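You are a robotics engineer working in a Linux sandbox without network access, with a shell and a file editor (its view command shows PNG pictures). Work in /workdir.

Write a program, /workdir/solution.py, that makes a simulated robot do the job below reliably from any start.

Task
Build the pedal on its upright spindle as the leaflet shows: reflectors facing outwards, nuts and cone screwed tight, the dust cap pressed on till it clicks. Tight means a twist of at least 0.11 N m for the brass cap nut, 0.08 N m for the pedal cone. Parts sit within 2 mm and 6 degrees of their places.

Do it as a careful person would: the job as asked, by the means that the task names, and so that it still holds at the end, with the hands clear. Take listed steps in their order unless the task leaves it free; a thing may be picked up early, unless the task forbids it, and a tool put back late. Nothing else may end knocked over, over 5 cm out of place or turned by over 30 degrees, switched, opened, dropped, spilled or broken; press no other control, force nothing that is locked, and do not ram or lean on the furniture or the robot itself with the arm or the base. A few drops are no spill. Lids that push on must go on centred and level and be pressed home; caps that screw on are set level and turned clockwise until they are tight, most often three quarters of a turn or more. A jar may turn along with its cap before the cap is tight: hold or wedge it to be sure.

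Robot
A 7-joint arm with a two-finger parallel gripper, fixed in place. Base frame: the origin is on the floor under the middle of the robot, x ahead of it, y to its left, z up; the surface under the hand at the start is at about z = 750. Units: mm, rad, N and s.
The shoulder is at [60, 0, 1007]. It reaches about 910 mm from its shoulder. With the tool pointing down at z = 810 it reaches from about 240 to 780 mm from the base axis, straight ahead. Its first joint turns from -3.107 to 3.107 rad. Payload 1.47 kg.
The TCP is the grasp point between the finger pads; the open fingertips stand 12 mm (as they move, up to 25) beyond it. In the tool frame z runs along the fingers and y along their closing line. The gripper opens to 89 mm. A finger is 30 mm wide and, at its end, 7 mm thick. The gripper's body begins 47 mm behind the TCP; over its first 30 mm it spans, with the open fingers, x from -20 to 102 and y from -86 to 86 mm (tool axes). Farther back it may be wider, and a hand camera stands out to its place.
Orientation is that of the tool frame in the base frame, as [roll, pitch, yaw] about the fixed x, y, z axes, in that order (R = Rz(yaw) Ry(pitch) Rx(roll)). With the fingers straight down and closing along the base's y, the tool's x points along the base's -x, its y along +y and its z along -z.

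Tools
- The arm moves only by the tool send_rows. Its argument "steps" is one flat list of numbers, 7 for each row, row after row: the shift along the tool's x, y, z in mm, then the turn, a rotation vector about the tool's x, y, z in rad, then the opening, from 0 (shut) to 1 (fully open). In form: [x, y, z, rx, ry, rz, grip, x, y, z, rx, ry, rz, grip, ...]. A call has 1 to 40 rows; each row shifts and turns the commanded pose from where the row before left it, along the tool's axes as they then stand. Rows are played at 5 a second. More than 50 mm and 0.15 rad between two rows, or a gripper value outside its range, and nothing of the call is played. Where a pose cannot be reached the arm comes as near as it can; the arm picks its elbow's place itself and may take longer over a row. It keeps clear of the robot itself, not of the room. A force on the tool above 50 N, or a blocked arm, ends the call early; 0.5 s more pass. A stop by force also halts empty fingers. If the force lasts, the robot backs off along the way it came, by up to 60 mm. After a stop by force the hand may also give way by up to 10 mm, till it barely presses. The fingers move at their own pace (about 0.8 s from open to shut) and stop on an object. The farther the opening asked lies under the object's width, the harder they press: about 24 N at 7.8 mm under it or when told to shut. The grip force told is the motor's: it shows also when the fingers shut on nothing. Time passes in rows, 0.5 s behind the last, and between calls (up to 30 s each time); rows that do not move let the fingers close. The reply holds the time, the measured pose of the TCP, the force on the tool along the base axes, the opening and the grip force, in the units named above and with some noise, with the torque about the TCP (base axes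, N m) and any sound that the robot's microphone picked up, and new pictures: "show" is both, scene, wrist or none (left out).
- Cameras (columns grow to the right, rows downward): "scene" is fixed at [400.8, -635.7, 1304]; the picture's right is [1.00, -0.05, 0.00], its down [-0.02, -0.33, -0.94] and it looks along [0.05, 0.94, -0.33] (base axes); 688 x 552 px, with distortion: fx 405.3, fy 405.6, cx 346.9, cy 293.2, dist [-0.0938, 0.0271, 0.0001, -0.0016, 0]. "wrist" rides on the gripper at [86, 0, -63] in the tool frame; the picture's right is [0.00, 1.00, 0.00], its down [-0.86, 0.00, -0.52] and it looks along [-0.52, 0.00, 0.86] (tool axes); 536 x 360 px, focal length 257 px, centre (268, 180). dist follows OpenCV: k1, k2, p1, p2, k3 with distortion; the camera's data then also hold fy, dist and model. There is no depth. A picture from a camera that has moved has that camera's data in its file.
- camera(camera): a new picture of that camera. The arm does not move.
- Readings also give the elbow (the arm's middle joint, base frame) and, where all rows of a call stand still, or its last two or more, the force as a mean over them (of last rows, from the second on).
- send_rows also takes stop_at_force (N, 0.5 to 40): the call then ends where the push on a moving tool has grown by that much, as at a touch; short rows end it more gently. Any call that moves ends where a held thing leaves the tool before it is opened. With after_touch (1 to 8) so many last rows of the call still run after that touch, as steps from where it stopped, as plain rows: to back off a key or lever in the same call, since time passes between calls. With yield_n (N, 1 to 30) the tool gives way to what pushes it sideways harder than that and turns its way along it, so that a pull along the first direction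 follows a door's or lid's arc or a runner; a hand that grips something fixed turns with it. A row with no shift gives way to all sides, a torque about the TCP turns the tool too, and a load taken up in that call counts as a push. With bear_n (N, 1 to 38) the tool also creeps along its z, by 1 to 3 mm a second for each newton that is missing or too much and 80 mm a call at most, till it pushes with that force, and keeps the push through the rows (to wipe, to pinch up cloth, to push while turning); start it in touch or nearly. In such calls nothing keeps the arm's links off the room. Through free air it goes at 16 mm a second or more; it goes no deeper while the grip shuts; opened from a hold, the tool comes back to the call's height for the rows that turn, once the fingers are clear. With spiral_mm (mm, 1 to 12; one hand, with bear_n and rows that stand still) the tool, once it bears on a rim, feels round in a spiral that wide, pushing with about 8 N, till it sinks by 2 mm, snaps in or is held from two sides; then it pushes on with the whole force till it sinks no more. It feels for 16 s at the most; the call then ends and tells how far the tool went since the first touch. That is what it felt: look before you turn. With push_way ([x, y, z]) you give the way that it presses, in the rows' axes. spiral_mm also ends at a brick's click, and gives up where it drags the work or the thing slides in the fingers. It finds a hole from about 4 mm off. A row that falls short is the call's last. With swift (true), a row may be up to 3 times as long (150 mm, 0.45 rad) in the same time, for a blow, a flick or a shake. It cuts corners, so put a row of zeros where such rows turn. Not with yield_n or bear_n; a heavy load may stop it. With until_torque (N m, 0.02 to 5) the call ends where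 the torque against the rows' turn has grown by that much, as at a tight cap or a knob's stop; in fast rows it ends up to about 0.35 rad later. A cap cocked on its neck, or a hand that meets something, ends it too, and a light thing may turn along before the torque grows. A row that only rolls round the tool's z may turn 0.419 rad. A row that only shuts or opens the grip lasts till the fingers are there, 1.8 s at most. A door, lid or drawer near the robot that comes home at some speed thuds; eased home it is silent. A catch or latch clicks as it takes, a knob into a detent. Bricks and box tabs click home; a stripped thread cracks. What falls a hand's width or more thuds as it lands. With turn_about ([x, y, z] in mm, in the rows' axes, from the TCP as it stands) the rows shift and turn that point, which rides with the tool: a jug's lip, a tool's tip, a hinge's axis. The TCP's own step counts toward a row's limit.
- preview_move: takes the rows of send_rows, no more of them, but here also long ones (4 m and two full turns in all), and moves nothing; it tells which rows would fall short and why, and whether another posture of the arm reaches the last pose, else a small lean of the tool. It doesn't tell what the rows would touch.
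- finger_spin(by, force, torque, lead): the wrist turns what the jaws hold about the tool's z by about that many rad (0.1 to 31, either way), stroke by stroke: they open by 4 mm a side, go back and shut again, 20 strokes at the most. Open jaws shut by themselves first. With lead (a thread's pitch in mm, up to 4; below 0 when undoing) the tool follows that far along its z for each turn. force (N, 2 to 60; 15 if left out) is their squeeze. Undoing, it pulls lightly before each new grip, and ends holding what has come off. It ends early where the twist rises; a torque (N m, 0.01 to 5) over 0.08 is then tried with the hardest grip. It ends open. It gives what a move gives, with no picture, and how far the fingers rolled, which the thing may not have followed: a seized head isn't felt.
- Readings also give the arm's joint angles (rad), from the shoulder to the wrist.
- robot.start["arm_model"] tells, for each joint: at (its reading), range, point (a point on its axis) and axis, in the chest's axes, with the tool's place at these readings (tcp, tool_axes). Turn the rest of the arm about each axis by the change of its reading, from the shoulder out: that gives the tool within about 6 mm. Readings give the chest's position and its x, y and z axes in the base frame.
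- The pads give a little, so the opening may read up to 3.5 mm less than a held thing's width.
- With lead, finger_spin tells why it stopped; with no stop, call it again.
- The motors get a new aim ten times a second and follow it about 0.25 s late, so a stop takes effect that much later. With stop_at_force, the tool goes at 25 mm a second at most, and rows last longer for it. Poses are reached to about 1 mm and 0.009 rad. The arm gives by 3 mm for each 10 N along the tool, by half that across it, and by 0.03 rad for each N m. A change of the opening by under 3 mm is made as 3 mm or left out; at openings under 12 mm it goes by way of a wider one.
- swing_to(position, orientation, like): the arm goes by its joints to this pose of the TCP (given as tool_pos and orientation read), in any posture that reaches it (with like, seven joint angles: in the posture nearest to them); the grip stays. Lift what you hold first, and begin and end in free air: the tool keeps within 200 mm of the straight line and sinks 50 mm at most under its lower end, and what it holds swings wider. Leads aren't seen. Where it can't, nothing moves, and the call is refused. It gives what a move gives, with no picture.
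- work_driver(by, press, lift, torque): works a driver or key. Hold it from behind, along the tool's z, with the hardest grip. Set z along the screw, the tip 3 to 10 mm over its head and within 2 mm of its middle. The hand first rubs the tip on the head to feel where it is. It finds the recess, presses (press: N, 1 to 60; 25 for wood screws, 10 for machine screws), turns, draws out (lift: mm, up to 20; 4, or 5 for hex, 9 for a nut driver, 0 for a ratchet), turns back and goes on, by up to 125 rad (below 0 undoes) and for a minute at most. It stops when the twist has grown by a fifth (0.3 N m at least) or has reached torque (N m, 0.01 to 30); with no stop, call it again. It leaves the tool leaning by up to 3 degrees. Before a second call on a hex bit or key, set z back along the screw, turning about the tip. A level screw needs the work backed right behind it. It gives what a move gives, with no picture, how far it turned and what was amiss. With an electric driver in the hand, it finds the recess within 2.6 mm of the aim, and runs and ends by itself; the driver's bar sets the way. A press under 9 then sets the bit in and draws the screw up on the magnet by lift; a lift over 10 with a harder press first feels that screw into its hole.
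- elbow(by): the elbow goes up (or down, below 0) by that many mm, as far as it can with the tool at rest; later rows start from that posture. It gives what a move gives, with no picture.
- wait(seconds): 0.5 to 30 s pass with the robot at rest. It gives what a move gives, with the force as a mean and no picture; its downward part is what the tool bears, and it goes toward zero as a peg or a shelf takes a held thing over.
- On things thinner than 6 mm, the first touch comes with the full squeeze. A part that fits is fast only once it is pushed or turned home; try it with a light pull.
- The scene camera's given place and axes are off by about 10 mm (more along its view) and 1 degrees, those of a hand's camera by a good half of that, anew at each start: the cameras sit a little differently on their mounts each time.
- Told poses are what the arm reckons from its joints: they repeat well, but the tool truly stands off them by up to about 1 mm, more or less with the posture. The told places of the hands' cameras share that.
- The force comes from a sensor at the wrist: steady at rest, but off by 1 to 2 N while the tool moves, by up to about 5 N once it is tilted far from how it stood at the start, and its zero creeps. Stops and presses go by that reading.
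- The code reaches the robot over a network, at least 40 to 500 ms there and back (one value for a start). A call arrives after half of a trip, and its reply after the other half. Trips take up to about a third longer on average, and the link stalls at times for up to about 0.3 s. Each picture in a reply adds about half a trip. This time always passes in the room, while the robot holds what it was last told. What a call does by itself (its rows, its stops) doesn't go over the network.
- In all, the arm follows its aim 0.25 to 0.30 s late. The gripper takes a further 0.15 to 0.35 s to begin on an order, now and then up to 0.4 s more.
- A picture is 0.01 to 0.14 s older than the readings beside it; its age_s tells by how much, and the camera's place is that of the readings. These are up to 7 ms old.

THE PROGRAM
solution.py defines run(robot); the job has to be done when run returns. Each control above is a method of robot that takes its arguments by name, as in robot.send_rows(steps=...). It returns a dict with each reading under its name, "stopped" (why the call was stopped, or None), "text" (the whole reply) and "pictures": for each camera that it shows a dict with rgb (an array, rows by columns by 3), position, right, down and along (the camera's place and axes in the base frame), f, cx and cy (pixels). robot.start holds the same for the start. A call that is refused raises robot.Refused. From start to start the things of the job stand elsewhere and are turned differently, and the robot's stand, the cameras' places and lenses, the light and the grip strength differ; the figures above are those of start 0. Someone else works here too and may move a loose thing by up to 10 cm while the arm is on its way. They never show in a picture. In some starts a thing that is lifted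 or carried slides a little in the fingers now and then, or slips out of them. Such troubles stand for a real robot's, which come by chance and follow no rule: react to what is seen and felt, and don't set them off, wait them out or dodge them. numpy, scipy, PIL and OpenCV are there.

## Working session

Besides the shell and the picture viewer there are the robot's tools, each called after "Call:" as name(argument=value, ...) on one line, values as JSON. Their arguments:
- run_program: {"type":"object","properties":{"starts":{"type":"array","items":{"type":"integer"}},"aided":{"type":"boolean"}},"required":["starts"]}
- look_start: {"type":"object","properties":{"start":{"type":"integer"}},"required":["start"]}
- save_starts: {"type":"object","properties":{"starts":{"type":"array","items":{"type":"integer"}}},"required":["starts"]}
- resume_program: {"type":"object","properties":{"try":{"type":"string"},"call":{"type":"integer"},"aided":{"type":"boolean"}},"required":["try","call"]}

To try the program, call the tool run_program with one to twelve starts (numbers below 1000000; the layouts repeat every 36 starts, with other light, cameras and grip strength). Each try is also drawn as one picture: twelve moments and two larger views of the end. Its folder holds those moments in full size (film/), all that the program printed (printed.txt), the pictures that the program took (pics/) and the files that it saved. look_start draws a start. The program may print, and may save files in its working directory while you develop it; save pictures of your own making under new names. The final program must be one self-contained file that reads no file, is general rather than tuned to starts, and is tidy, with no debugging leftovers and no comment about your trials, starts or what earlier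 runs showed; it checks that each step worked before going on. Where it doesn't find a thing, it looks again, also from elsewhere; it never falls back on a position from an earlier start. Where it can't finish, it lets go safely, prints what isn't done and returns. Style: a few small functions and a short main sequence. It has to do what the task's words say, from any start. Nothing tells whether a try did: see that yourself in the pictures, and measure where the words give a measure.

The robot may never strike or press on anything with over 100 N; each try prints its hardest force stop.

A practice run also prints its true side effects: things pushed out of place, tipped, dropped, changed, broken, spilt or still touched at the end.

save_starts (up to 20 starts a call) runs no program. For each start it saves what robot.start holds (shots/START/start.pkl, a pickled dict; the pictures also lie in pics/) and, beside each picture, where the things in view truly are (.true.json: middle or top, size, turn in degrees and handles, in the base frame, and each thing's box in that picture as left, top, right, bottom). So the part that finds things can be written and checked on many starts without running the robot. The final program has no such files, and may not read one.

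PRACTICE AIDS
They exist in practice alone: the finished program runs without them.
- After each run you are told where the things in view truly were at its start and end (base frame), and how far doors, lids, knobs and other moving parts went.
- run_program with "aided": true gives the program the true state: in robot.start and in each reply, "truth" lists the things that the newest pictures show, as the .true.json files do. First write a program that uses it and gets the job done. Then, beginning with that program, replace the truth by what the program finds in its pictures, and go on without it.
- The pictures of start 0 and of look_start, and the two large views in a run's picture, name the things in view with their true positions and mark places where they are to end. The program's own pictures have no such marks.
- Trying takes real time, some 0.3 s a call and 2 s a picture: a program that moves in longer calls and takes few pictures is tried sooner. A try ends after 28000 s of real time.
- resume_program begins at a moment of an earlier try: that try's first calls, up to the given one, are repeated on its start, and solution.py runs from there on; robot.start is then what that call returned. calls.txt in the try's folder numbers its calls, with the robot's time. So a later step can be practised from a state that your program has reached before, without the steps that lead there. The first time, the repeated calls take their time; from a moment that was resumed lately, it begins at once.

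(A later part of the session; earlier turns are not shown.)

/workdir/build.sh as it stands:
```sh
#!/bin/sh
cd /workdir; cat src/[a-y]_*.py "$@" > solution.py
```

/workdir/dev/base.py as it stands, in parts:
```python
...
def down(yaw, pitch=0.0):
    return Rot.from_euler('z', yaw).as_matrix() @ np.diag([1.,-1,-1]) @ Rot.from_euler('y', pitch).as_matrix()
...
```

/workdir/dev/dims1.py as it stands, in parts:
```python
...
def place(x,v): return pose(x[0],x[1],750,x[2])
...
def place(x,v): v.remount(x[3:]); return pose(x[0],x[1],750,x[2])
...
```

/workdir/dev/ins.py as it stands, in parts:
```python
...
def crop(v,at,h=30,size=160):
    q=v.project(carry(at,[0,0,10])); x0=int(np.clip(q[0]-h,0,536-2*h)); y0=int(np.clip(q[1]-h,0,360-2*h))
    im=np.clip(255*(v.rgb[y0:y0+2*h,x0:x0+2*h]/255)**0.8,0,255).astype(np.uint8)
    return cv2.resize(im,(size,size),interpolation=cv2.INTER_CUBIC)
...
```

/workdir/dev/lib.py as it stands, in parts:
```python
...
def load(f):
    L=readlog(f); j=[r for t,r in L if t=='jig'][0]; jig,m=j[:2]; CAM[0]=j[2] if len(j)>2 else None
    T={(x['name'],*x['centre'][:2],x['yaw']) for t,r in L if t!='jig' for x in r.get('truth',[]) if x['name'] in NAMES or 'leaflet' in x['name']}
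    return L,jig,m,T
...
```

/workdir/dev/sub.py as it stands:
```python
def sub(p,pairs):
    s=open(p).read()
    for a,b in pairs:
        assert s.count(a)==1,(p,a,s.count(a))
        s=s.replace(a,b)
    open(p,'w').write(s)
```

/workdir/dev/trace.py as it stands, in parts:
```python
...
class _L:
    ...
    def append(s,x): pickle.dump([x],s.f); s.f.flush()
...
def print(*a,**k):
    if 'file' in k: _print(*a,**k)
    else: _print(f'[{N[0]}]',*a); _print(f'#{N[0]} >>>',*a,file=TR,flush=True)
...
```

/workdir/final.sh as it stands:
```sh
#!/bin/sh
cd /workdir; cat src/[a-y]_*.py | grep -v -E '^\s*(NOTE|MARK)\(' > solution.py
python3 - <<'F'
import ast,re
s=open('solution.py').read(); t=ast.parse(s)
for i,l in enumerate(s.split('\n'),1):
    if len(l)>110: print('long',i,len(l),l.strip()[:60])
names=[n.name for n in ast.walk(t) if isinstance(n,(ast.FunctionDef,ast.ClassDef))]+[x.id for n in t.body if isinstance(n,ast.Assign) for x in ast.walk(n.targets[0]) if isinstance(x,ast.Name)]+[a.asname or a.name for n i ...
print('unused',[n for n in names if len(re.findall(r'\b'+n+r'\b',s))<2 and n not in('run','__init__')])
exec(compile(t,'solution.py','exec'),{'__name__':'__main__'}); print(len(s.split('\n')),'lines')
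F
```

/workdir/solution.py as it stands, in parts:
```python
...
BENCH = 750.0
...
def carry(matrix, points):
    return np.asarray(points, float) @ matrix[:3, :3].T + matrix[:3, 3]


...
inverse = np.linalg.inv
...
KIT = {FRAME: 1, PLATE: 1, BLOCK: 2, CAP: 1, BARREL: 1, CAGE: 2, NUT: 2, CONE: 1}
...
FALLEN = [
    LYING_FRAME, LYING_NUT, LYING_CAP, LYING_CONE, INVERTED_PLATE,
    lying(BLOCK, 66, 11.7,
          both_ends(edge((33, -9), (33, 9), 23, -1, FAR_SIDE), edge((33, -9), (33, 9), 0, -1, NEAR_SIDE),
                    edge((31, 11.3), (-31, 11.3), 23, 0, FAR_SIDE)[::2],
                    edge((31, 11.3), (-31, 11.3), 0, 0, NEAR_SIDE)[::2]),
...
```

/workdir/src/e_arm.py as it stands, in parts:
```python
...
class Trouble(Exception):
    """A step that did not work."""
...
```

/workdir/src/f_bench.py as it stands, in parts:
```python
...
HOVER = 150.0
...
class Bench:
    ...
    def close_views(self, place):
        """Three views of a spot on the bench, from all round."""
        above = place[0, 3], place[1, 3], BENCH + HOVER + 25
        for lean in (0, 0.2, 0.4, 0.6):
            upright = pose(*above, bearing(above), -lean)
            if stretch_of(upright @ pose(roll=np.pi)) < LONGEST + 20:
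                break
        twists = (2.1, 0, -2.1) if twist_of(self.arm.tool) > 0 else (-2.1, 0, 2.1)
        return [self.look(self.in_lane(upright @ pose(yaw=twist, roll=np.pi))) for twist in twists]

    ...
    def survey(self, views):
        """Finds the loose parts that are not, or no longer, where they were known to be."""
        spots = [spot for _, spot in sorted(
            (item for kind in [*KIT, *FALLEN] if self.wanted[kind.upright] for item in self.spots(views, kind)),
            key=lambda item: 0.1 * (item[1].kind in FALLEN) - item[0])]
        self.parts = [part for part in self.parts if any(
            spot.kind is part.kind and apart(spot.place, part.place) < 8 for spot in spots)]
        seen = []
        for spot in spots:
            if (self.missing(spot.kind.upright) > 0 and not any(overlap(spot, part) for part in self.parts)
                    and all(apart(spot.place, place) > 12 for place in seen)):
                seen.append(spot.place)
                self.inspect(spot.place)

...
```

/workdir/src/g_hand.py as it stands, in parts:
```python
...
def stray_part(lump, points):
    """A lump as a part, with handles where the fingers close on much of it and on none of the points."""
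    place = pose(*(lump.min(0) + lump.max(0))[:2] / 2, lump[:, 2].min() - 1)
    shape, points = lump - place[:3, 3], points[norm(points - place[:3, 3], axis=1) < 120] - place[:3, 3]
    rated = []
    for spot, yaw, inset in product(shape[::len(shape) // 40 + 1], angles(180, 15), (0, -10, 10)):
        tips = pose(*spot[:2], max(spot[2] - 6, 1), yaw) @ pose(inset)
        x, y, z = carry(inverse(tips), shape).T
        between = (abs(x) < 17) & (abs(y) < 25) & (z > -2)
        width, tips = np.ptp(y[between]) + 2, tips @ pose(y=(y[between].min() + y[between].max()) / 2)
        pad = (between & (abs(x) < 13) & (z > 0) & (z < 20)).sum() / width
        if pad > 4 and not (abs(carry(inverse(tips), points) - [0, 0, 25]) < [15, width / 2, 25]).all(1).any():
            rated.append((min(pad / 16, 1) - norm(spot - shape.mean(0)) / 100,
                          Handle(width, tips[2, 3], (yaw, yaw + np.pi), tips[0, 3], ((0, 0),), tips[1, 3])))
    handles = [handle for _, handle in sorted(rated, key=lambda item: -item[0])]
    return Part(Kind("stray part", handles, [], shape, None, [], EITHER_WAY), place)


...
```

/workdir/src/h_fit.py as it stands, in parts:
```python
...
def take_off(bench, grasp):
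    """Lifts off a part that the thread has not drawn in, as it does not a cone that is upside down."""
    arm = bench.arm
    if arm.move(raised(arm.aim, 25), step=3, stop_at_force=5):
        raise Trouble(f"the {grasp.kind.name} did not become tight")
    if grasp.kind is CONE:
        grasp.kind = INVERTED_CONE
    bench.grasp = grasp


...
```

```bash
cd /workdir && cat > /tmp/e3.py <<'E'
exec(open('/workdir/dev/sub.py').read())
sub('/workdir/src/f_bench.py',[
('''        spots = [spot for _, spot in sorted(
            (item for kind in [*KIT, *FALLEN] if self.wanted[kind.upright] for item in self.spots(views, kind)),
            key=lambda item: 0.1 * (item[1].kind in FALLEN) - item[0])]
''','''        kinds = [kind for kind in [*KIT, *FALLEN] if self.wanted[kind.upright]]
        spots = [spot for _, spot in sorted((item for kind in kinds for item in self.spots(views, kind)),
                                            key=lambda item: 0.1 * (item[1].kind in FALLEN) - item[0])]
''')])
sub('/workdir/src/g_hand.py',[
('''        if pad > 4 and not (abs(carry(inverse(tips), points) - [0, 0, 25]) < [15, width / 2, 25]).all(1).any():
''','''        caught = (abs(carry(inverse(tips), points) - [0, 0, 25]) < [15, width / 2, 25]).all(1)
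        if pad > 4 and not caught.any():
''')])
E
python3 /tmp/e3.py; ./final.sh; cp solution.py final_053.py
```

```text
unused []
1633 lines
```

Call:
run_program(starts=[300,301,302,303,304,305,306,307,308,309])

```text
start 300: the program ran to its end; ended at 1203 s after 502 calls; force stops 0; side effects: none; picture: runs/053_start300/film.png
truly, at the start (base frame, mm): pedal ball cage middle [365.0, -395.0, 753.0], turned -64.0 degrees; pedal frame middle [526.0, -154.0, 791.0], turned -31.0 degrees; pedal barrel middle [321.0, -231.0, 778.0], turned 96.0 degrees; rubber pedal block middle [325.0, -71.0, 783.0], turned -15.0 degrees; rubber pedal block middle [347.0, 171.0, 783.0], turned -106.0 degrees; pedal end plate middle [453.0, -384.0, 756.0], turned 116.0 degrees; pedal ball cage middle [527.0, -295.0, 753.0], turned -35.0 degrees; brass cap nut middle [379.0, -488.0, 756.0], turned 69.0 degrees; brass cap nut middle [438.0, -33.0, 756.0], turned -100.0 degrees; pedal cone middle [402.0, -308.0, 755.0], turned -151.0 degrees; pedal dust cap middle [494.0, -509.0, 766.0], turned -24.0 degrees; pedal leaflet middle [693.0, -151.0, 883.0], turned -91.0 degrees
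truly, at the end (base frame, mm): pedal frame middle [440.0, -230.0, 827.0], turned -91.0 degrees; pedal barrel middle [440.0, -230.0, 827.0], turned 49.0 degrees; rubber pedal block middle [441.0, -198.0, 823.0], turned 90.0 degrees; rubber pedal block middle [440.0, -262.0, 823.0], turned -90.0 degrees; pedal end plate middle [440.0, -230.0, 862.0], turned 89.0 degrees; brass cap nut middle [440.0, -261.0, 866.0], turned -153.0 degrees; brass cap nut middle [441.0, -199.0, 866.0], turned 154.0 degrees; pedal dust cap middle [440.0, -230.0, 876.0], turned -68.0 degrees; pedal leaflet middle [693.0, -151.0, 883.0], turned -91.0 degrees
The pedal is built.

start 301: the program ran to its end; ended at 1206 s after 538 calls; force stops 0; side effects: none; picture: runs/053_start301/film.png
truly, at the start (base frame, mm): pedal ball cage middle [543.0, 280.0, 753.0], turned -78.0 degrees; pedal frame middle [466.0, 209.0, 791.0], turned 57.0 degrees; pedal barrel middle [127.0, 584.0, 778.0], turned -3.0 degrees; rubber pedal block middle [262.0, 320.0, 783.0], turned 69.0 degrees; rubber pedal block middle [233.0, 462.0, 783.0], turned 142.0 degrees; pedal end plate middle [436.0, 71.0, 756.0], turned -52.0 degrees; pedal ball cage middle [318.0, 396.0, 753.0], turned 11.0 degrees; brass cap nut middle [405.0, 356.0, 756.0], turned 125.0 degrees; brass cap nut middle [671.0, 19.0, 756.0], turned 115.0 degrees; pedal cone middle [577.0, 134.0, 755.0], turned -82.0 degrees; pedal dust cap middle [332.0, 258.0, 766.0], turned -174.0 degrees; pedal leaflet middle [582.0, 469.0, 883.0], turned -45.0 degrees
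truly, at the end (base frame, mm): pedal frame middle [403.0, 290.0, 827.0], turned 134.0 degrees; pedal barrel middle [403.0, 290.0, 827.0], turned -140.0 degrees; rubber pedal block middle [381.0, 313.0, 823.0], turned 134.0 degrees; rubber pedal block middle [425.0, 268.0, 823.0], turned -46.0 degrees; pedal end plate middle [403.0, 290.0, 862.0], turned -46.0 degrees; brass cap nut middle [381.0, 312.0, 866.0], turned 52.0 degrees; brass cap nut middle [425.0, 268.0, 866.0], turned -120.0 degrees; pedal dust cap middle [403.0, 290.0, 876.0], turned 81.0 degrees; pedal leaflet middle [582.0, 469.0, 883.0], turned -45.0 degrees
truly, parts that move: light switch rocker turns from -7 (shut) to 7 (open) degrees: 7 at the start, 7 to 7 on the way, 7 at the end
Looking again: the part is no longer where it stood.
The pedal is built.

start 302: the program ran to its end; ended at 1400 s after 590 calls; force stops 0; side effects: none; picture: runs/053_start302/film.png
truly, at the start (base frame, mm): pedal ball cage middle [107.0, 437.0, 753.0], turned -145.0 degrees; pedal frame middle [354.0, 378.0, 791.0], turned -157.0 degrees; pedal barrel middle [225.0, 367.0, 778.0], turned -49.0 degrees; rubber pedal block middle [176.0, 477.0, 783.0], turned -120.0 degrees; rubber pedal block middle [214.0, 422.0, 783.0], turned -175.0 degrees; pedal end plate middle [341.0, 189.0, 756.0], turned -151.0 degrees; pedal ball cage middle [529.0, 235.0, 753.0], turned 78.0 degrees; brass cap nut middle [215.0, 327.0, 756.0], turned -74.0 degrees; brass cap nut middle [670.0, 82.0, 756.0], turned -177.0 degrees; pedal cone middle [757.0, 137.0, 755.0], turned -124.0 degrees; pedal dust cap middle [685.0, 143.0, 766.0], turned -107.0 degrees
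truly, at the end (base frame, mm): pedal frame middle [403.0, 290.0, 827.0], turned 134.0 degrees; rubber pedal block middle [382.0, 312.0, 823.0], turned 134.0 degrees; pedal end plate middle [403.0, 290.0, 862.0], turned 134.0 degrees; brass cap nut middle [382.0, 312.0, 866.0], turned 159.0 degrees; brass cap nut middle [425.0, 268.0, 866.0], turned -71.0 degrees; pedal dust cap middle [403.0, 290.0, 876.0], turned -166.0 degrees; pedal leaflet middle [570.0, 471.0, 883.0], turned -48.0 degrees
Looking again: the part slipped out of the fingers.
Looking again: the part slipped out of the fingers.
The pedal is built.

start 303: the program ran to its end; ended at 1364 s after 568 calls; force stops 0; side effects: none; picture: runs/053_start303/film.png
truly, at the start (base frame, mm): pedal ball cage middle [165.0, 572.0, 753.0], turned 170.0 degrees; pedal frame middle [544.0, 390.0, 791.0], turned -150.0 degrees; pedal barrel middle [359.0, 627.0, 778.0], turned 153.0 degrees; rubber pedal block middle [361.0, 498.0, 783.0], turned -5.0 degrees; rubber pedal block middle [291.0, 472.0, 783.0], turned 89.0 degrees; pedal end plate middle [449.0, 259.0, 756.0], turned 131.0 degrees; pedal ball cage middle [482.0, 339.0, 753.0], turned -9.0 degrees; brass cap nut middle [713.0, 455.0, 756.0], turned -38.0 degrees; brass cap nut middle [468.0, 508.0, 756.0], turned 165.0 degrees; pedal cone middle [578.0, 351.0, 755.0], turned -62.0 degrees; pedal dust cap middle [586.0, 237.0, 766.0], turned -105.0 degrees
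truly, at the end (base frame, mm): pedal frame middle [474.0, 432.0, 827.0], turned 134.0 degrees; rubber pedal block middle [451.0, 454.0, 823.0], turned 134.0 degrees; rubber pedal block middle [496.0, 409.0, 823.0], turned -46.0 degrees; pedal end plate middle [474.0, 432.0, 862.0], turned -46.0 degrees; brass cap nut middle [496.0, 410.0, 866.0], turned 3.0 degrees; brass cap nut middle [452.0, 454.0, 866.0], turned -2.0 degrees; pedal dust cap middle [474.0, 432.0, 876.0], turned 1.0 degrees; pedal leaflet middle [574.0, 666.0, 883.0], turned -40.0 degrees
Looking again: the part is no longer where it stood.
The pedal is built.

start 304: the program ran to its end; ended at 1234 s after 522 calls; force stops 0; side effects: none; picture: runs/053_start304/film.png
truly, at the start (base frame, mm): pedal ball cage middle [128.0, -329.0, 753.0], turned 157.0 degrees; pedal frame middle [418.0, -26.0, 791.0], turned 78.0 degrees; pedal barrel middle [375.0, -257.0, 778.0], turned 88.0 degrees; rubber pedal block middle [322.0, -196.0, 783.0], turned 178.0 degrees; rubber pedal block middle [441.0, -261.0, 783.0], turned 154.0 degrees; pedal end plate middle [292.0, -286.0, 756.0], turned -160.0 degrees; pedal ball cage middle [302.0, -480.0, 753.0], turned 70.0 degrees; brass cap nut middle [311.0, -388.0, 756.0], turned 76.0 degrees; brass cap nut middle [362.0, -424.0, 756.0], turned -100.0 degrees; pedal cone middle [225.0, -478.0, 755.0], turned -57.0 degrees; pedal dust cap middle [19.0, -580.0, 766.0], turned -58.0 degrees
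truly, at the end (base frame, mm): pedal frame middle [255.0, -368.0, 827.0], turned 44.0 degrees; pedal barrel middle [254.0, -368.0, 827.0], turned -18.0 degrees; rubber pedal block middle [277.0, -346.0, 823.0], turned 44.0 degrees; rubber pedal block middle [232.0, -390.0, 823.0], turned -137.0 degrees; pedal end plate middle [254.0, -368.0, 862.0], turned 44.0 degrees; brass cap nut middle [232.0, -390.0, 866.0], turned -158.0 degrees; brass cap nut middle [277.0, -346.0, 866.0], turned -125.0 degrees; pedal dust cap middle [254.0, -368.0, 876.0], turned -102.0 degrees; pedal leaflet middle [433.0, -537.0, 883.0], turned -135.0 degrees
The pedal is built.

start 305: the program ran to its end; ended at 1581 s after 639 calls; force stops 0; side effects: none; picture: runs/053_start305/film.png
truly, at the start (base frame, mm): pedal ball cage middle [489.0, 149.0, 753.0], turned -13.0 degrees; pedal frame middle [468.0, -91.0, 791.0], turned -94.0 degrees; pedal barrel middle [622.0, -90.0, 778.0], turned 135.0 degrees; rubber pedal block middle [525.0, 6.0, 783.0], turned -144.0 degrees; rubber pedal block middle [548.0, -50.0, 783.0], turned 161.0 degrees; pedal end plate middle [767.0, -431.0, 756.0], turned 118.0 degrees; pedal ball cage middle [452.0, -274.0, 753.0], turned -84.0 degrees; brass cap nut middle [475.0, -2.0, 756.0], turned -14.0 degrees; brass cap nut middle [612.0, -168.0, 756.0], turned 138.0 degrees; pedal cone middle [495.0, -381.0, 755.0], turned -80.0 degrees; pedal dust cap middle [517.0, -226.0, 766.0], turned -28.0 degrees
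truly, at the end (base frame, mm): pedal frame middle [540.0, -130.0, 827.0], turned -91.0 degrees; pedal barrel middle [540.0, -130.0, 827.0], turned -31.0 degrees; rubber pedal block middle [541.0, -99.0, 823.0], turned 90.0 degrees; rubber pedal block middle [540.0, -162.0, 823.0], turned -91.0 degrees; pedal end plate middle [540.0, -130.0, 862.0], turned 89.0 degrees; brass cap nut middle [541.0, -99.0, 866.0], turned 60.0 degrees; brass cap nut middle [540.0, -161.0, 866.0], turned 59.0 degrees; pedal dust cap middle [540.0, -130.0, 876.0], turned -87.0 degrees; pedal leaflet middle [785.0, -96.0, 883.0], turned -91.0 degrees
Looking again: the part slipped out of the fingers.
Looking again: the part slipped out of the fingers.
The pedal is built.

start 306: the program ran to its end; ended at 1321 s after 535 calls; force stops 0; side effects: none; picture: runs/053_start306/film.png
truly, at the start (base frame, mm): pedal ball cage middle [465.0, 160.0, 753.0], turned -149.0 degrees; pedal frame middle [359.0, 455.0, 791.0], turned 84.0 degrees; pedal barrel middle [540.0, 442.0, 778.0], turned 4.0 degrees; rubber pedal block middle [434.0, 533.0, 783.0], turned -45.0 degrees; rubber pedal block middle [410.0, 307.0, 783.0], turned 153.0 degrees; pedal end plate middle [716.0, 239.0, 756.0], turned -2.0 degrees; pedal ball cage middle [567.0, 346.0, 753.0], turned 37.0 degrees; brass cap nut middle [463.0, 234.0, 756.0], turned 104.0 degrees; brass cap nut middle [631.0, 161.0, 756.0], turned -78.0 degrees; pedal cone middle [523.0, 158.0, 755.0], turned -4.0 degrees; pedal dust cap middle [718.0, 129.0, 766.0], turned -14.0 degrees
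truly, at the end (base frame, mm): pedal frame middle [545.0, 290.0, 827.0], turned 135.0 degrees; rubber pedal block middle [567.0, 268.0, 823.0], turned -46.0 degrees; rubber pedal block middle [523.0, 313.0, 823.0], turned 135.0 degrees; pedal end plate middle [545.0, 290.0, 862.0], turned -46.0 degrees; brass cap nut middle [523.0, 312.0, 866.0], turned 59.0 degrees; brass cap nut middle [566.0, 268.0, 866.0], turned 35.0 degrees; pedal dust cap middle [545.0, 290.0, 876.0], turned -74.0 degrees; pedal leaflet middle [687.0, 489.0, 883.0], turned -47.0 degrees
Looking again: the part slipped out of the fingers.
The pedal is built.

start 307: the program ran to its end; ended at 1215 s after 542 calls; force stops 0; side effects: none; picture: runs/053_start307/film.png
truly, at the start (base frame, mm): pedal ball cage middle [78.0, 517.0, 753.0], turned 175.0 degrees; pedal frame middle [308.0, 379.0, 791.0], turned 110.0 degrees; pedal barrel middle [140.0, 549.0, 778.0], turned 24.0 degrees; rubber pedal block middle [188.0, 423.0, 783.0], turned 124.0 degrees; rubber pedal block middle [176.0, 629.0, 783.0], turned 77.0 degrees; pedal end plate middle [444.0, 244.0, 756.0], turned -142.0 degrees; pedal ball cage middle [254.0, 316.0, 753.0], turned 62.0 degrees; brass cap nut middle [359.0, 329.0, 756.0], turned 24.0 degrees; brass cap nut middle [560.0, 110.0, 756.0], turned -30.0 degrees; pedal cone middle [593.0, 184.0, 755.0], turned 164.0 degrees; pedal dust cap middle [524.0, 281.0, 766.0], turned -146.0 degrees
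truly, at the end (base frame, mm): pedal frame middle [403.0, 361.0, 827.0], turned 135.0 degrees; pedal barrel middle [403.0, 361.0, 827.0], turned 83.0 degrees; rubber pedal block middle [381.0, 384.0, 823.0], turned 135.0 degrees; rubber pedal block middle [425.0, 339.0, 823.0], turned -46.0 degrees; pedal end plate middle [403.0, 361.0, 862.0], turned -46.0 degrees; brass cap nut middle [381.0, 383.0, 866.0], turned -126.0 degrees; brass cap nut middle [425.0, 339.0, 866.0], turned 70.0 degrees; pedal dust cap middle [403.0, 361.0, 876.0], turned -24.0 degrees; pedal leaflet middle [599.0, 510.0, 883.0], turned -49.0 degrees
truly, parts that move: light switch rocker turns from -7 (shut) to 7 (open) degrees: 7 at the start, 7 to 7 on the way, 7 at the end
Looking again: the part is no longer where it stood.
The pedal is built.

start 308: the program ran to its end; ended at 3050 s after 1351 calls; force stops 0; side effects: pedal cage on the floor; picture: runs/053_start308/film.png
truly, at the start (base frame, mm): pedal ball cage middle [497.0, 645.0, 753.0], turned 68.0 degrees; pedal frame middle [389.0, 331.0, 791.0], turned -123.0 degrees; pedal barrel middle [363.0, 568.0, 778.0], turned -130.0 degrees; rubber pedal block middle [554.0, 331.0, 783.0], turned 68.0 degrees; rubber pedal block middle [543.0, 485.0, 783.0], turned 56.0 degrees; pedal end plate middle [548.0, 16.0, 756.0], turned 62.0 degrees; pedal ball cage middle [556.0, 176.0, 753.0], turned -78.0 degrees; brass cap nut middle [362.0, -69.0, 756.0], turned 49.0 degrees; brass cap nut middle [413.0, 143.0, 756.0], turned 66.0 degrees; pedal cone middle [497.0, 155.0, 755.0], turned 77.0 degrees; pedal dust cap middle [361.0, 23.0, 766.0], turned 63.0 degrees
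truly, at the end (base frame, mm): pedal frame middle [490.0, 220.0, 827.0], turned -91.0 degrees; pedal barrel middle [490.0, 220.0, 827.0], turned -102.0 degrees; rubber pedal block middle [490.0, 252.0, 823.0], turned 89.0 degrees; rubber pedal block middle [490.0, 188.0, 823.0], turned -91.0 degrees; pedal end plate middle [490.0, 220.0, 862.0], turned 89.0 degrees; brass cap nut middle [489.0, 189.0, 866.0], turned 150.0 degrees; brass cap nut middle [490.0, 251.0, 866.0], turned 59.0 degrees; pedal cone middle [491.0, -129.0, 755.0], turned 138.0 degrees; pedal dust cap middle [361.0, 23.0, 766.0], turned 63.0 degrees; pedal leaflet middle [748.0, 259.0, 883.0], turned -90.0 degrees
truly, parts that move: light switch rocker turns from -7 (shut) to 7 (open) degrees: 7 at the start, 7 to 7 on the way, 7 at the end
Looking again: the part slipped out of the fingers.
Looking again: the part slipped out of the fingers.
Looking again: the part slipped out of the fingers.
Looking again: the part slipped out of the fingers.
Looking again: the ball cage was not found.
Looking again: the ball cage was not found.
Looking again: the ball cage was not found.
Looking again: the ball cage was not found.
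Looking again: the ball cage was not found.
Looking again: the ball cage was not found.
Looking again: the ball cage was not found.
Looking again: the ball cage was not found.
Stopped: too many attempts failed. Not done: upper ball cage, cone, dust cap.

start 309: the program ran to its end; ended at 1182 s after 507 calls; force stops 0; side effects: none; picture: runs/053_start309/film.png
truly, at the start (base frame, mm): pedal ball cage middle [321.0, 248.0, 753.0], turned -127.0 degrees; pedal frame middle [224.0, 392.0, 791.0], turned 11.0 degrees; pedal barrel middle [369.0, 274.0, 778.0], turned -110.0 degrees; rubber pedal block middle [386.0, 597.0, 783.0], turned 78.0 degrees; rubber pedal block middle [453.0, 434.0, 783.0], turned -116.0 degrees; pedal end plate middle [701.0, 169.0, 756.0], turned 30.0 degrees; pedal ball cage middle [658.0, 223.0, 753.0], turned -116.0 degrees; brass cap nut middle [556.0, 48.0, 756.0], turned 112.0 degrees; brass cap nut middle [455.0, 216.0, 756.0], turned 57.0 degrees; pedal cone middle [613.0, 171.0, 755.0], turned -103.0 degrees; pedal dust cap middle [555.0, 284.0, 766.0], turned -55.0 degrees; pedal leaflet middle [646.0, 458.0, 883.0], turned -46.0 degrees
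truly, at the end (base frame, mm): pedal frame middle [439.0, 325.0, 827.0], turned -46.0 degrees; pedal barrel middle [438.0, 325.0, 827.0], turned 116.0 degrees; rubber pedal block middle [461.0, 303.0, 823.0], turned -46.0 degrees; rubber pedal block middle [417.0, 348.0, 823.0], turned 135.0 degrees; pedal end plate middle [438.0, 325.0, 862.0], turned -46.0 degrees; brass cap nut middle [460.0, 303.0, 866.0], turned -128.0 degrees; brass cap nut middle [417.0, 347.0, 866.0], turned -99.0 degrees; pedal dust cap middle [438.0, 325.0, 876.0], turned -99.0 degrees; pedal leaflet middle [646.0, 458.0, 883.0], turned -46.0 degrees
The pedal is built.
```

```bash
cd /workdir && cmp solution.py final_053.py && echo same; ls runs/053_start308 runs/053_start308/film | head -40; ls runs/053_start308/pics | wc -l; head -5 runs/053_start308/calls.txt; cat runs/053_start308/printed.txt | head -20; python3 -c "
from PIL import Image; im=Image.open('runs/053_start302/film.png'); print(im.size)"
```

```text
same
runs/053_start308:
calls.txt
film
film.png
pics
printed.txt
solution.py

runs/053_start308/film:
00_0s.png
01_51s.png
02_169s.png
03_267s.png
04_413s.png
05_793s.png
06_980s.png
07_1347s.png
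08_1663s.png
09_2047s.png
10_2795s.png
11_3050s.png
960
1 4.8 s send_rows
2 7.2 s swing_to
3 8.3 s send_rows
4 9.3 s send_rows
5 11.9 s send_rows
Looking again: the part slipped out of the fingers.
Looking again: the part slipped out of the fingers.
Looking again: the part slipped out of the fingers.
Looking again: the part slipped out of the fingers.
Looking again: the ball cage was not found.
Looking again: the ball cage was not found.
Looking again: the ball cage was not found.
Looking again: the ball cage was not found.
Looking again: the ball cage was not found.
Looking again: the ball cage was not found.
Looking again: the ball cage was not found.
Looking again: the ball cage was not found.
Stopped: too many attempts failed. Not done: upper ball cage, cone, dust cap.
(1280, 1000)
```

View /workdir/runs/053_start302/film.png

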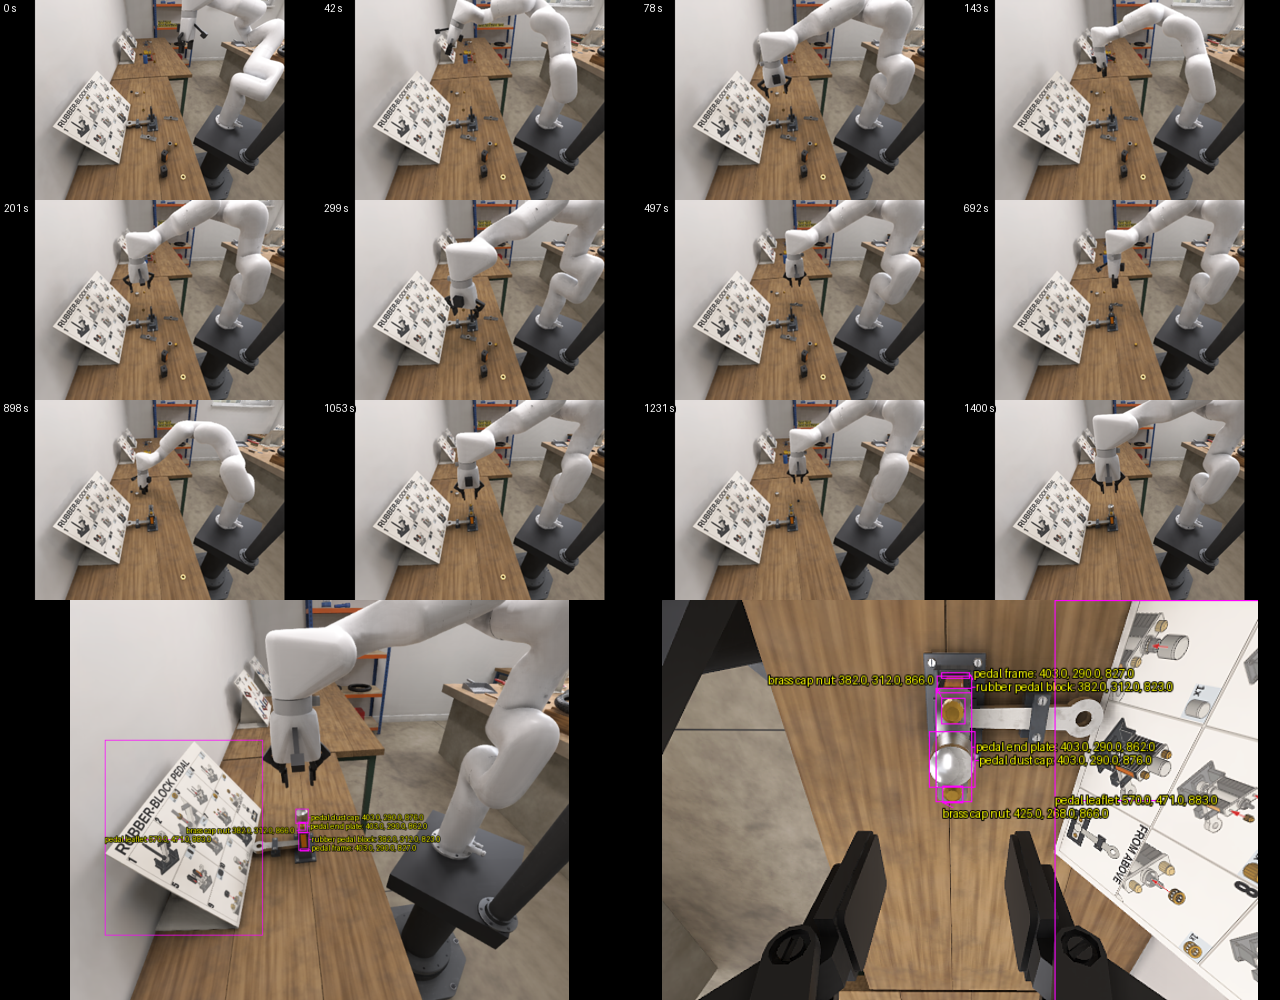

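```bash
cd /workdir && ls runs/053_start308/pics | head -6; f=$(ls runs/053_start308/pics/*.json | sed -n 40p); cat $f; echo; python3 - <<'E'
import glob,json,numpy as np
prev=None
for f in sorted(glob.glob('runs/053_start308/pics/*wrist.json'),key=lambda s:int(s.split('/')[-1].split('_')[0])):
    n=int(f.split('/')[-1].split('_')[0]); j=json.load(open(f)); p=np.array(j['position']); a=np.array(j['along'])
    if p[2]<905: q=p+a*(756-p[2])/a[2]; print(n,p.round(),end=' | ')
E
```

```text
000_scene.json
000_scene.png
000_wrist.json
000_wrist.png
001_wrist.json
001_wrist.png
{"position": [591.3, 278.8, 987.6], "right": [0.4686, -0.8834, -0.002], "down": [-0.7541, -0.4012, 0.52], "along": [-0.4602, -0.2422, -0.8541], "f": 257.4, "cx": 268.0, "cy": 180.0, "age_s": 0.094}
154 [513. 101. 840.] | 156 [514. 101. 840.] | 174 [498.  56. 842.] | 176 [498.  56. 842.] | 203 [462. 284. 892.] | 205 [462. 284. 893.] | 224 [407. 643. 873.] | 227 [407. 643. 873.] | 244 [588. 409. 882.] | 246 [588. 409. 882.] | 263 [592. 555. 882.] | 265 [592. 555. 882.] | 283 [589.  91. 840.] | 285 [589.  91. 840.] | 304 [492. 142. 841.] | 306 [492. 142. 841.] | 338 [529.  86. 783.] | 374 [615.  35. 784.] | 398 [584. 147. 784.] | 420 [590.  49. 842.] | 422 [590.  49. 842.] | 484 [437. -90. 840.] | 486 [437. -90. 840.] | 551 [528. 694. 872.] | 553 [528. 694. 872.] | 571 [472. 450. 840.] | 573 [472. 450. 840.] | 605 [480. 451. 840.] | 607 [480. 451. 840.] | 
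```

```bash
cd /workdir && cat > dev/short.py <<'E'

def recover_stray(bench): raise Trouble('not found (short practice run)')
E
./build.sh dev/trace.py dev/short.py; cat dev/sum.py | head -30
```

```text
import sys,glob,re
for f in sorted(glob.glob(f'/workdir/runs/{sys.argv[1]}/trace.txt')):
    out=[];cur=None
    for l in open(f):
        if not l.startswith('#'): continue
        w=l.split()
        if w[1]=='=====': cur=dict(n=w[-1][:4],p=0,s='',x=''); out.append(cur)
        elif cur is None: continue
        elif w[1]=='poke': cur['p']+=1
        elif w[1]=='seated': cur['s']+=' %.2f'%float(w[-1])
        elif w[1]=='set': cur['x']+='S'
        elif w[1]=='drag': cur['x']+='D'
        elif w[1]=='take' and ('lying' in l or 'inverted' in l): cur['x']+='F'
        elif w[1]=='tighten': cur['x']+='t'
        elif w[1]=='>>>' and 'built' not in l: cur['x']+='!'
    print(f.split('/')[-2][4:],' | '.join(f"{c['n']} {c['p']}{c['x']}{c['s']}" for c in out))
```

Call:
run_program(starts=[308,305], aided=true)

```text
start 308: the program ran to its end; ended at 1251 s after 560 calls; force stops 0; side effects: none; picture: runs/054_start308/film.png
truly, at the start (base frame, mm): pedal ball cage middle [497.0, 645.0, 753.0], turned 68.0 degrees; pedal frame middle [389.0, 331.0, 791.0], turned -123.0 degrees; pedal barrel middle [363.0, 568.0, 778.0], turned -130.0 degrees; rubber pedal block middle [554.0, 331.0, 783.0], turned 68.0 degrees; rubber pedal block middle [543.0, 485.0, 783.0], turned 56.0 degrees; pedal end plate middle [548.0, 16.0, 756.0], turned 62.0 degrees; pedal ball cage middle [556.0, 176.0, 753.0], turned -78.0 degrees; brass cap nut middle [362.0, -69.0, 756.0], turned 49.0 degrees; brass cap nut middle [413.0, 143.0, 756.0], turned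 66.0 degrees; pedal cone middle [497.0, 155.0, 755.0], turned 77.0 degrees; pedal dust cap middle [361.0, 23.0, 766.0], turned 63.0 degrees
truly, at the end (base frame, mm): pedal frame middle [490.0, 220.0, 827.0], turned -91.0 degrees; pedal barrel middle [490.0, 220.0, 827.0], turned -101.0 degrees; rubber pedal block middle [490.0, 252.0, 823.0], turned 90.0 degrees; rubber pedal block middle [490.0, 189.0, 823.0], turned -91.0 degrees; pedal end plate middle [490.0, 220.0, 862.0], turned 89.0 degrees; brass cap nut middle [490.0, 189.0, 866.0], turned 138.0 degrees; brass cap nut middle [490.0, 251.0, 866.0], turned -39.0 degrees; pedal dust cap middle [490.0, 220.0, 876.0], turned 153.0 degrees; pedal leaflet middle [748.0, 259.0, 883.0], turned -90.0 degrees
truly, parts that move: light switch rocker turns from -7 (shut) to 7 (open) degrees: 7 at the start, 7 to 7 on the way, 7 at the end
[354] Looking again: the part is no longer where it stood.
[557] The pedal is built.

start 305: the program ran to its end; ended at 1352 s after 538 calls; force stops 0; side effects: none; picture: runs/054_start305/film.png
truly, at the start (base frame, mm): pedal ball cage middle [489.0, 149.0, 753.0], turned -13.0 degrees; pedal frame middle [468.0, -91.0, 791.0], turned -94.0 degrees; pedal barrel middle [622.0, -90.0, 778.0], turned 135.0 degrees; rubber pedal block middle [525.0, 6.0, 783.0], turned -144.0 degrees; rubber pedal block middle [548.0, -50.0, 783.0], turned 161.0 degrees; pedal end plate middle [767.0, -431.0, 756.0], turned 118.0 degrees; pedal ball cage middle [452.0, -274.0, 753.0], turned -84.0 degrees; brass cap nut middle [475.0, -2.0, 756.0], turned -14.0 degrees; brass cap nut middle [612.0, -168.0, 756.0], turned 138.0 degrees; pedal cone middle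 [495.0, -381.0, 755.0], turned -80.0 degrees; pedal dust cap middle [517.0, -226.0, 766.0], turned -28.0 degrees
truly, at the end (base frame, mm): pedal frame middle [540.0, -130.0, 827.0], turned -91.0 degrees; pedal barrel middle [540.0, -130.0, 827.0], turned 135.0 degrees; rubber pedal block middle [541.0, -98.0, 823.0], turned 90.0 degrees; rubber pedal block middle [540.0, -161.0, 823.0], turned -91.0 degrees; pedal end plate middle [540.0, -130.0, 862.0], turned 89.0 degrees; brass cap nut middle [541.0, -99.0, 866.0], turned -121.0 degrees; brass cap nut middle [540.0, -161.0, 866.0], turned -58.0 degrees; pedal dust cap middle [540.0, -130.0, 876.0], turned -88.0 degrees; pedal leaflet middle [785.0, -96.0, 883.0], turned -91.0 degrees
[535] The pedal is built.
```

```bash
cd /workdir && ./final.sh && cmp solution.py final_053.py && echo same; python3 - <<'E'
import glob,json,numpy as np
from PIL import Image,ImageDraw
fs=sorted(glob.glob('runs/053_start308/pics/*wrist.png'),key=lambda s:int(s.split('/')[-1].split('_')[0]))
ns=[int(f.split('/')[-1].split('_')[0]) for f in fs]
print([n for n in ns if 545<n<640])
ims=[]
for f,n in zip(fs,ns):
    if n in (551,553,563,565,567,571,573,600,602,605,607,609,610,611,612):
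        im=Image.open(f).convert('RGB').resize((402,270)); ImageDraw.Draw(im).text((4,4),str(n),fill=(0,255,0)); ims.append(np.array(im))
while len(ims)%3: ims.append(ims[0]*0)
Image.fromarray(np.vstack([np.hstack(ims[i:i+3]) for i in range(0,len(ims),3)])).save('pics/a.png')
E
sed -n '548,614p' runs/053_start308/calls.txt | awk '{printf "%s:%s ",$1,$2}'
```

```text
unused []
1633 lines
same
[551, 553, 563, 565, 567, 571, 573, 579, 582, 584, 586, 589, 591, 593, 596, 598, 601, 605, 607, 615, 617, 621, 623, 625, 628, 630, 632, 634, 636, 639]
548:1265.2 549:1266.2 550:1267.9 551:1268.9 552:1270.2 553:1271.3 554:1273.2 555:1274.9 556:1275.7 557:1277.1 558:1278.1 559:1283.2 560:1284.3 561:1285.6 562:1286.4 563:1290.5 564:1291.5 565:1293.3 566:1294.4 567:1296.1 568:1297.1 569:1298.8 570:1300.0 571:1301.1 572:1302.9 573:1303.9 574:1305.6 575:1306.6 576:1308.3 577:1309.4 578:1317.9 579:1318.9 580:1322.6 581:1324.1 582:1325.1 583:1328.8 584:1330.3 585:1331.3 586:1336.0 587:1337.0 588:1340.8 589:1342.0 590:1343.0 591:1346.8 592:1348.0 593:1349.0 594:1355.9 595:1358.0 596:1359.1 597:1362.8 598:1363.8 599:1367.5 600:1368.7 601:1369.7 602:1377.0 603:1378.5 604:1379.3 605:1380.4 606:1384.1 607:1385.1 608:1388.8 609:1389.9 610:1394.8 611:1395.8 612:1399.5 613:1400.5 614:1404.2 
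```

View /workdir/pics/a.png

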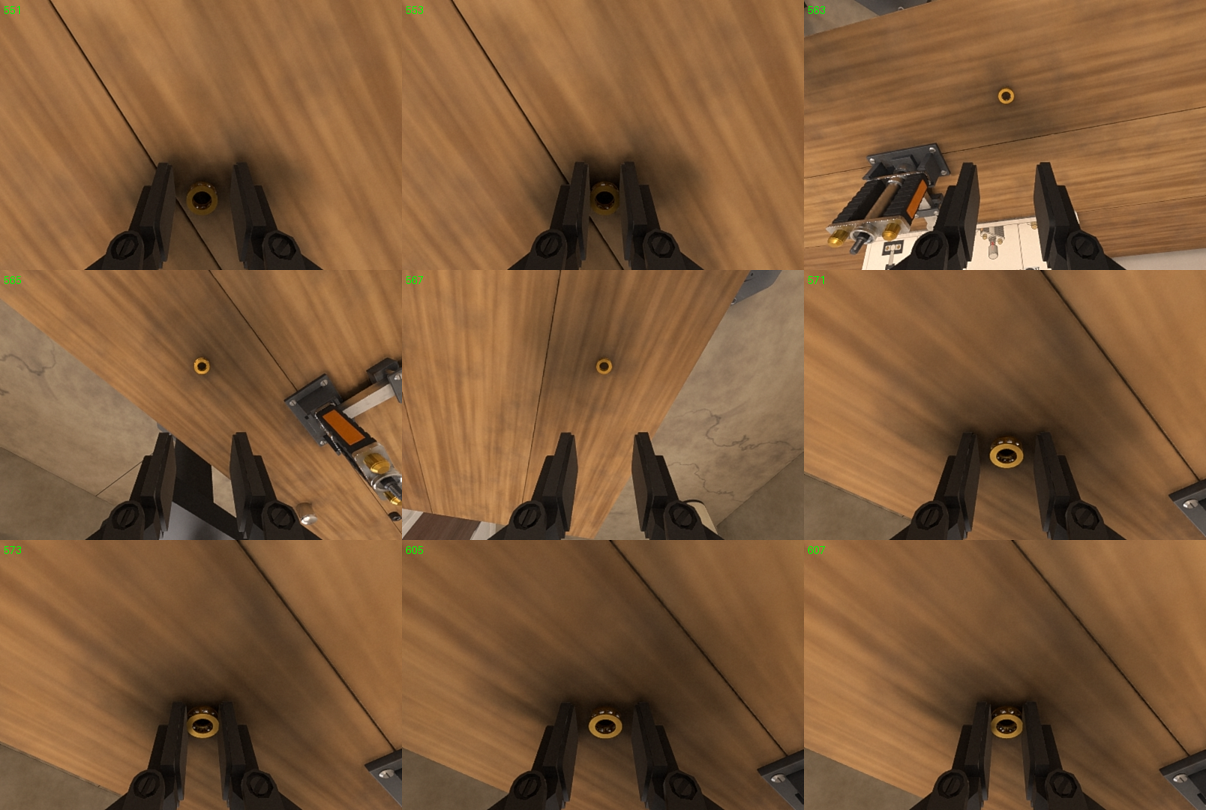

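```bash
cd /workdir && cat > dev/ends.py <<'E'
import sys,glob,json,numpy as np
from PIL import Image,ImageDraw
ims=[]
for d in sorted(glob.glob(f'/workdir/runs/{sys.argv[1]}')):
    fs=sorted(glob.glob(d+'/pics/*wrist.png'),key=lambda s:int(s.split('/')[-1].split('_')[0]))[-2:]
    for f in fs:
        im=Image.open(f).convert('RGB').crop((178,40,358,300)); im=im.point(lambda v:255*(v/255)**0.7); ImageDraw.Draw(im).text((4,4),d.split('start')[-1],fill=(0,255,0)); ims.append(np.array(im))
while len(ims)%8: ims.append(ims[0]*0)
Image.fromarray(np.vstack([np.hstack(ims[i:i+8]) for i in range(0,len(ims),8)])).save('/workdir/pics/a.png')
E
python3 dev/ends.py '053_start30[0-79]'
cat > /tmp/e4.py <<'E'
exec(open('/workdir/dev/sub.py').read())
sub('/workdir/src/h_fit.py',[('"""Lifts off a part that the thread has not drawn in, as it does not a cone that is upside down."""','"""Lifts off a part that the thread has not drawn in. A cone is then taken to be upside down."""')])
sub('/workdir/src/f_bench.py',[('''        """Three views of a spot on the bench, from all round."""
        above = place[0, 3], place[1, 3], BENCH + HOVER + 25
''','''        """Three views of a spot from all round, with the hand kept in from the ends of the bench."""
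        x, y, _ = carry(inverse(self.jig), place[:3, 3])
        above = carry(self.jig, [x, np.clip(y, -500, 500), HOVER + 25])
''')])
E
python3 /tmp/e4.py; ./final.sh; cp solution.py final_055.py; diff final_053.py solution.py
```

```text
unused []
1634 lines
1020,1021c1020,1022
<         """Three views of a spot on the bench, from all round."""
<         above = place[0, 3], place[1, 3], BENCH + HOVER + 25
---
>         """Three views of a spot from all round, with the hand kept in from the ends of the bench."""
>         x, y, _ = carry(inverse(self.jig), place[:3, 3])
>         above = carry(self.jig, [x, np.clip(y, -500, 500), HOVER + 25])
1508c1509
<     """Lifts off a part that the thread has not drawn in, as it does not a cone that is upside down."""
---
>     """Lifts off a part that the thread has not drawn in. A cone is then taken to be upside down."""
```

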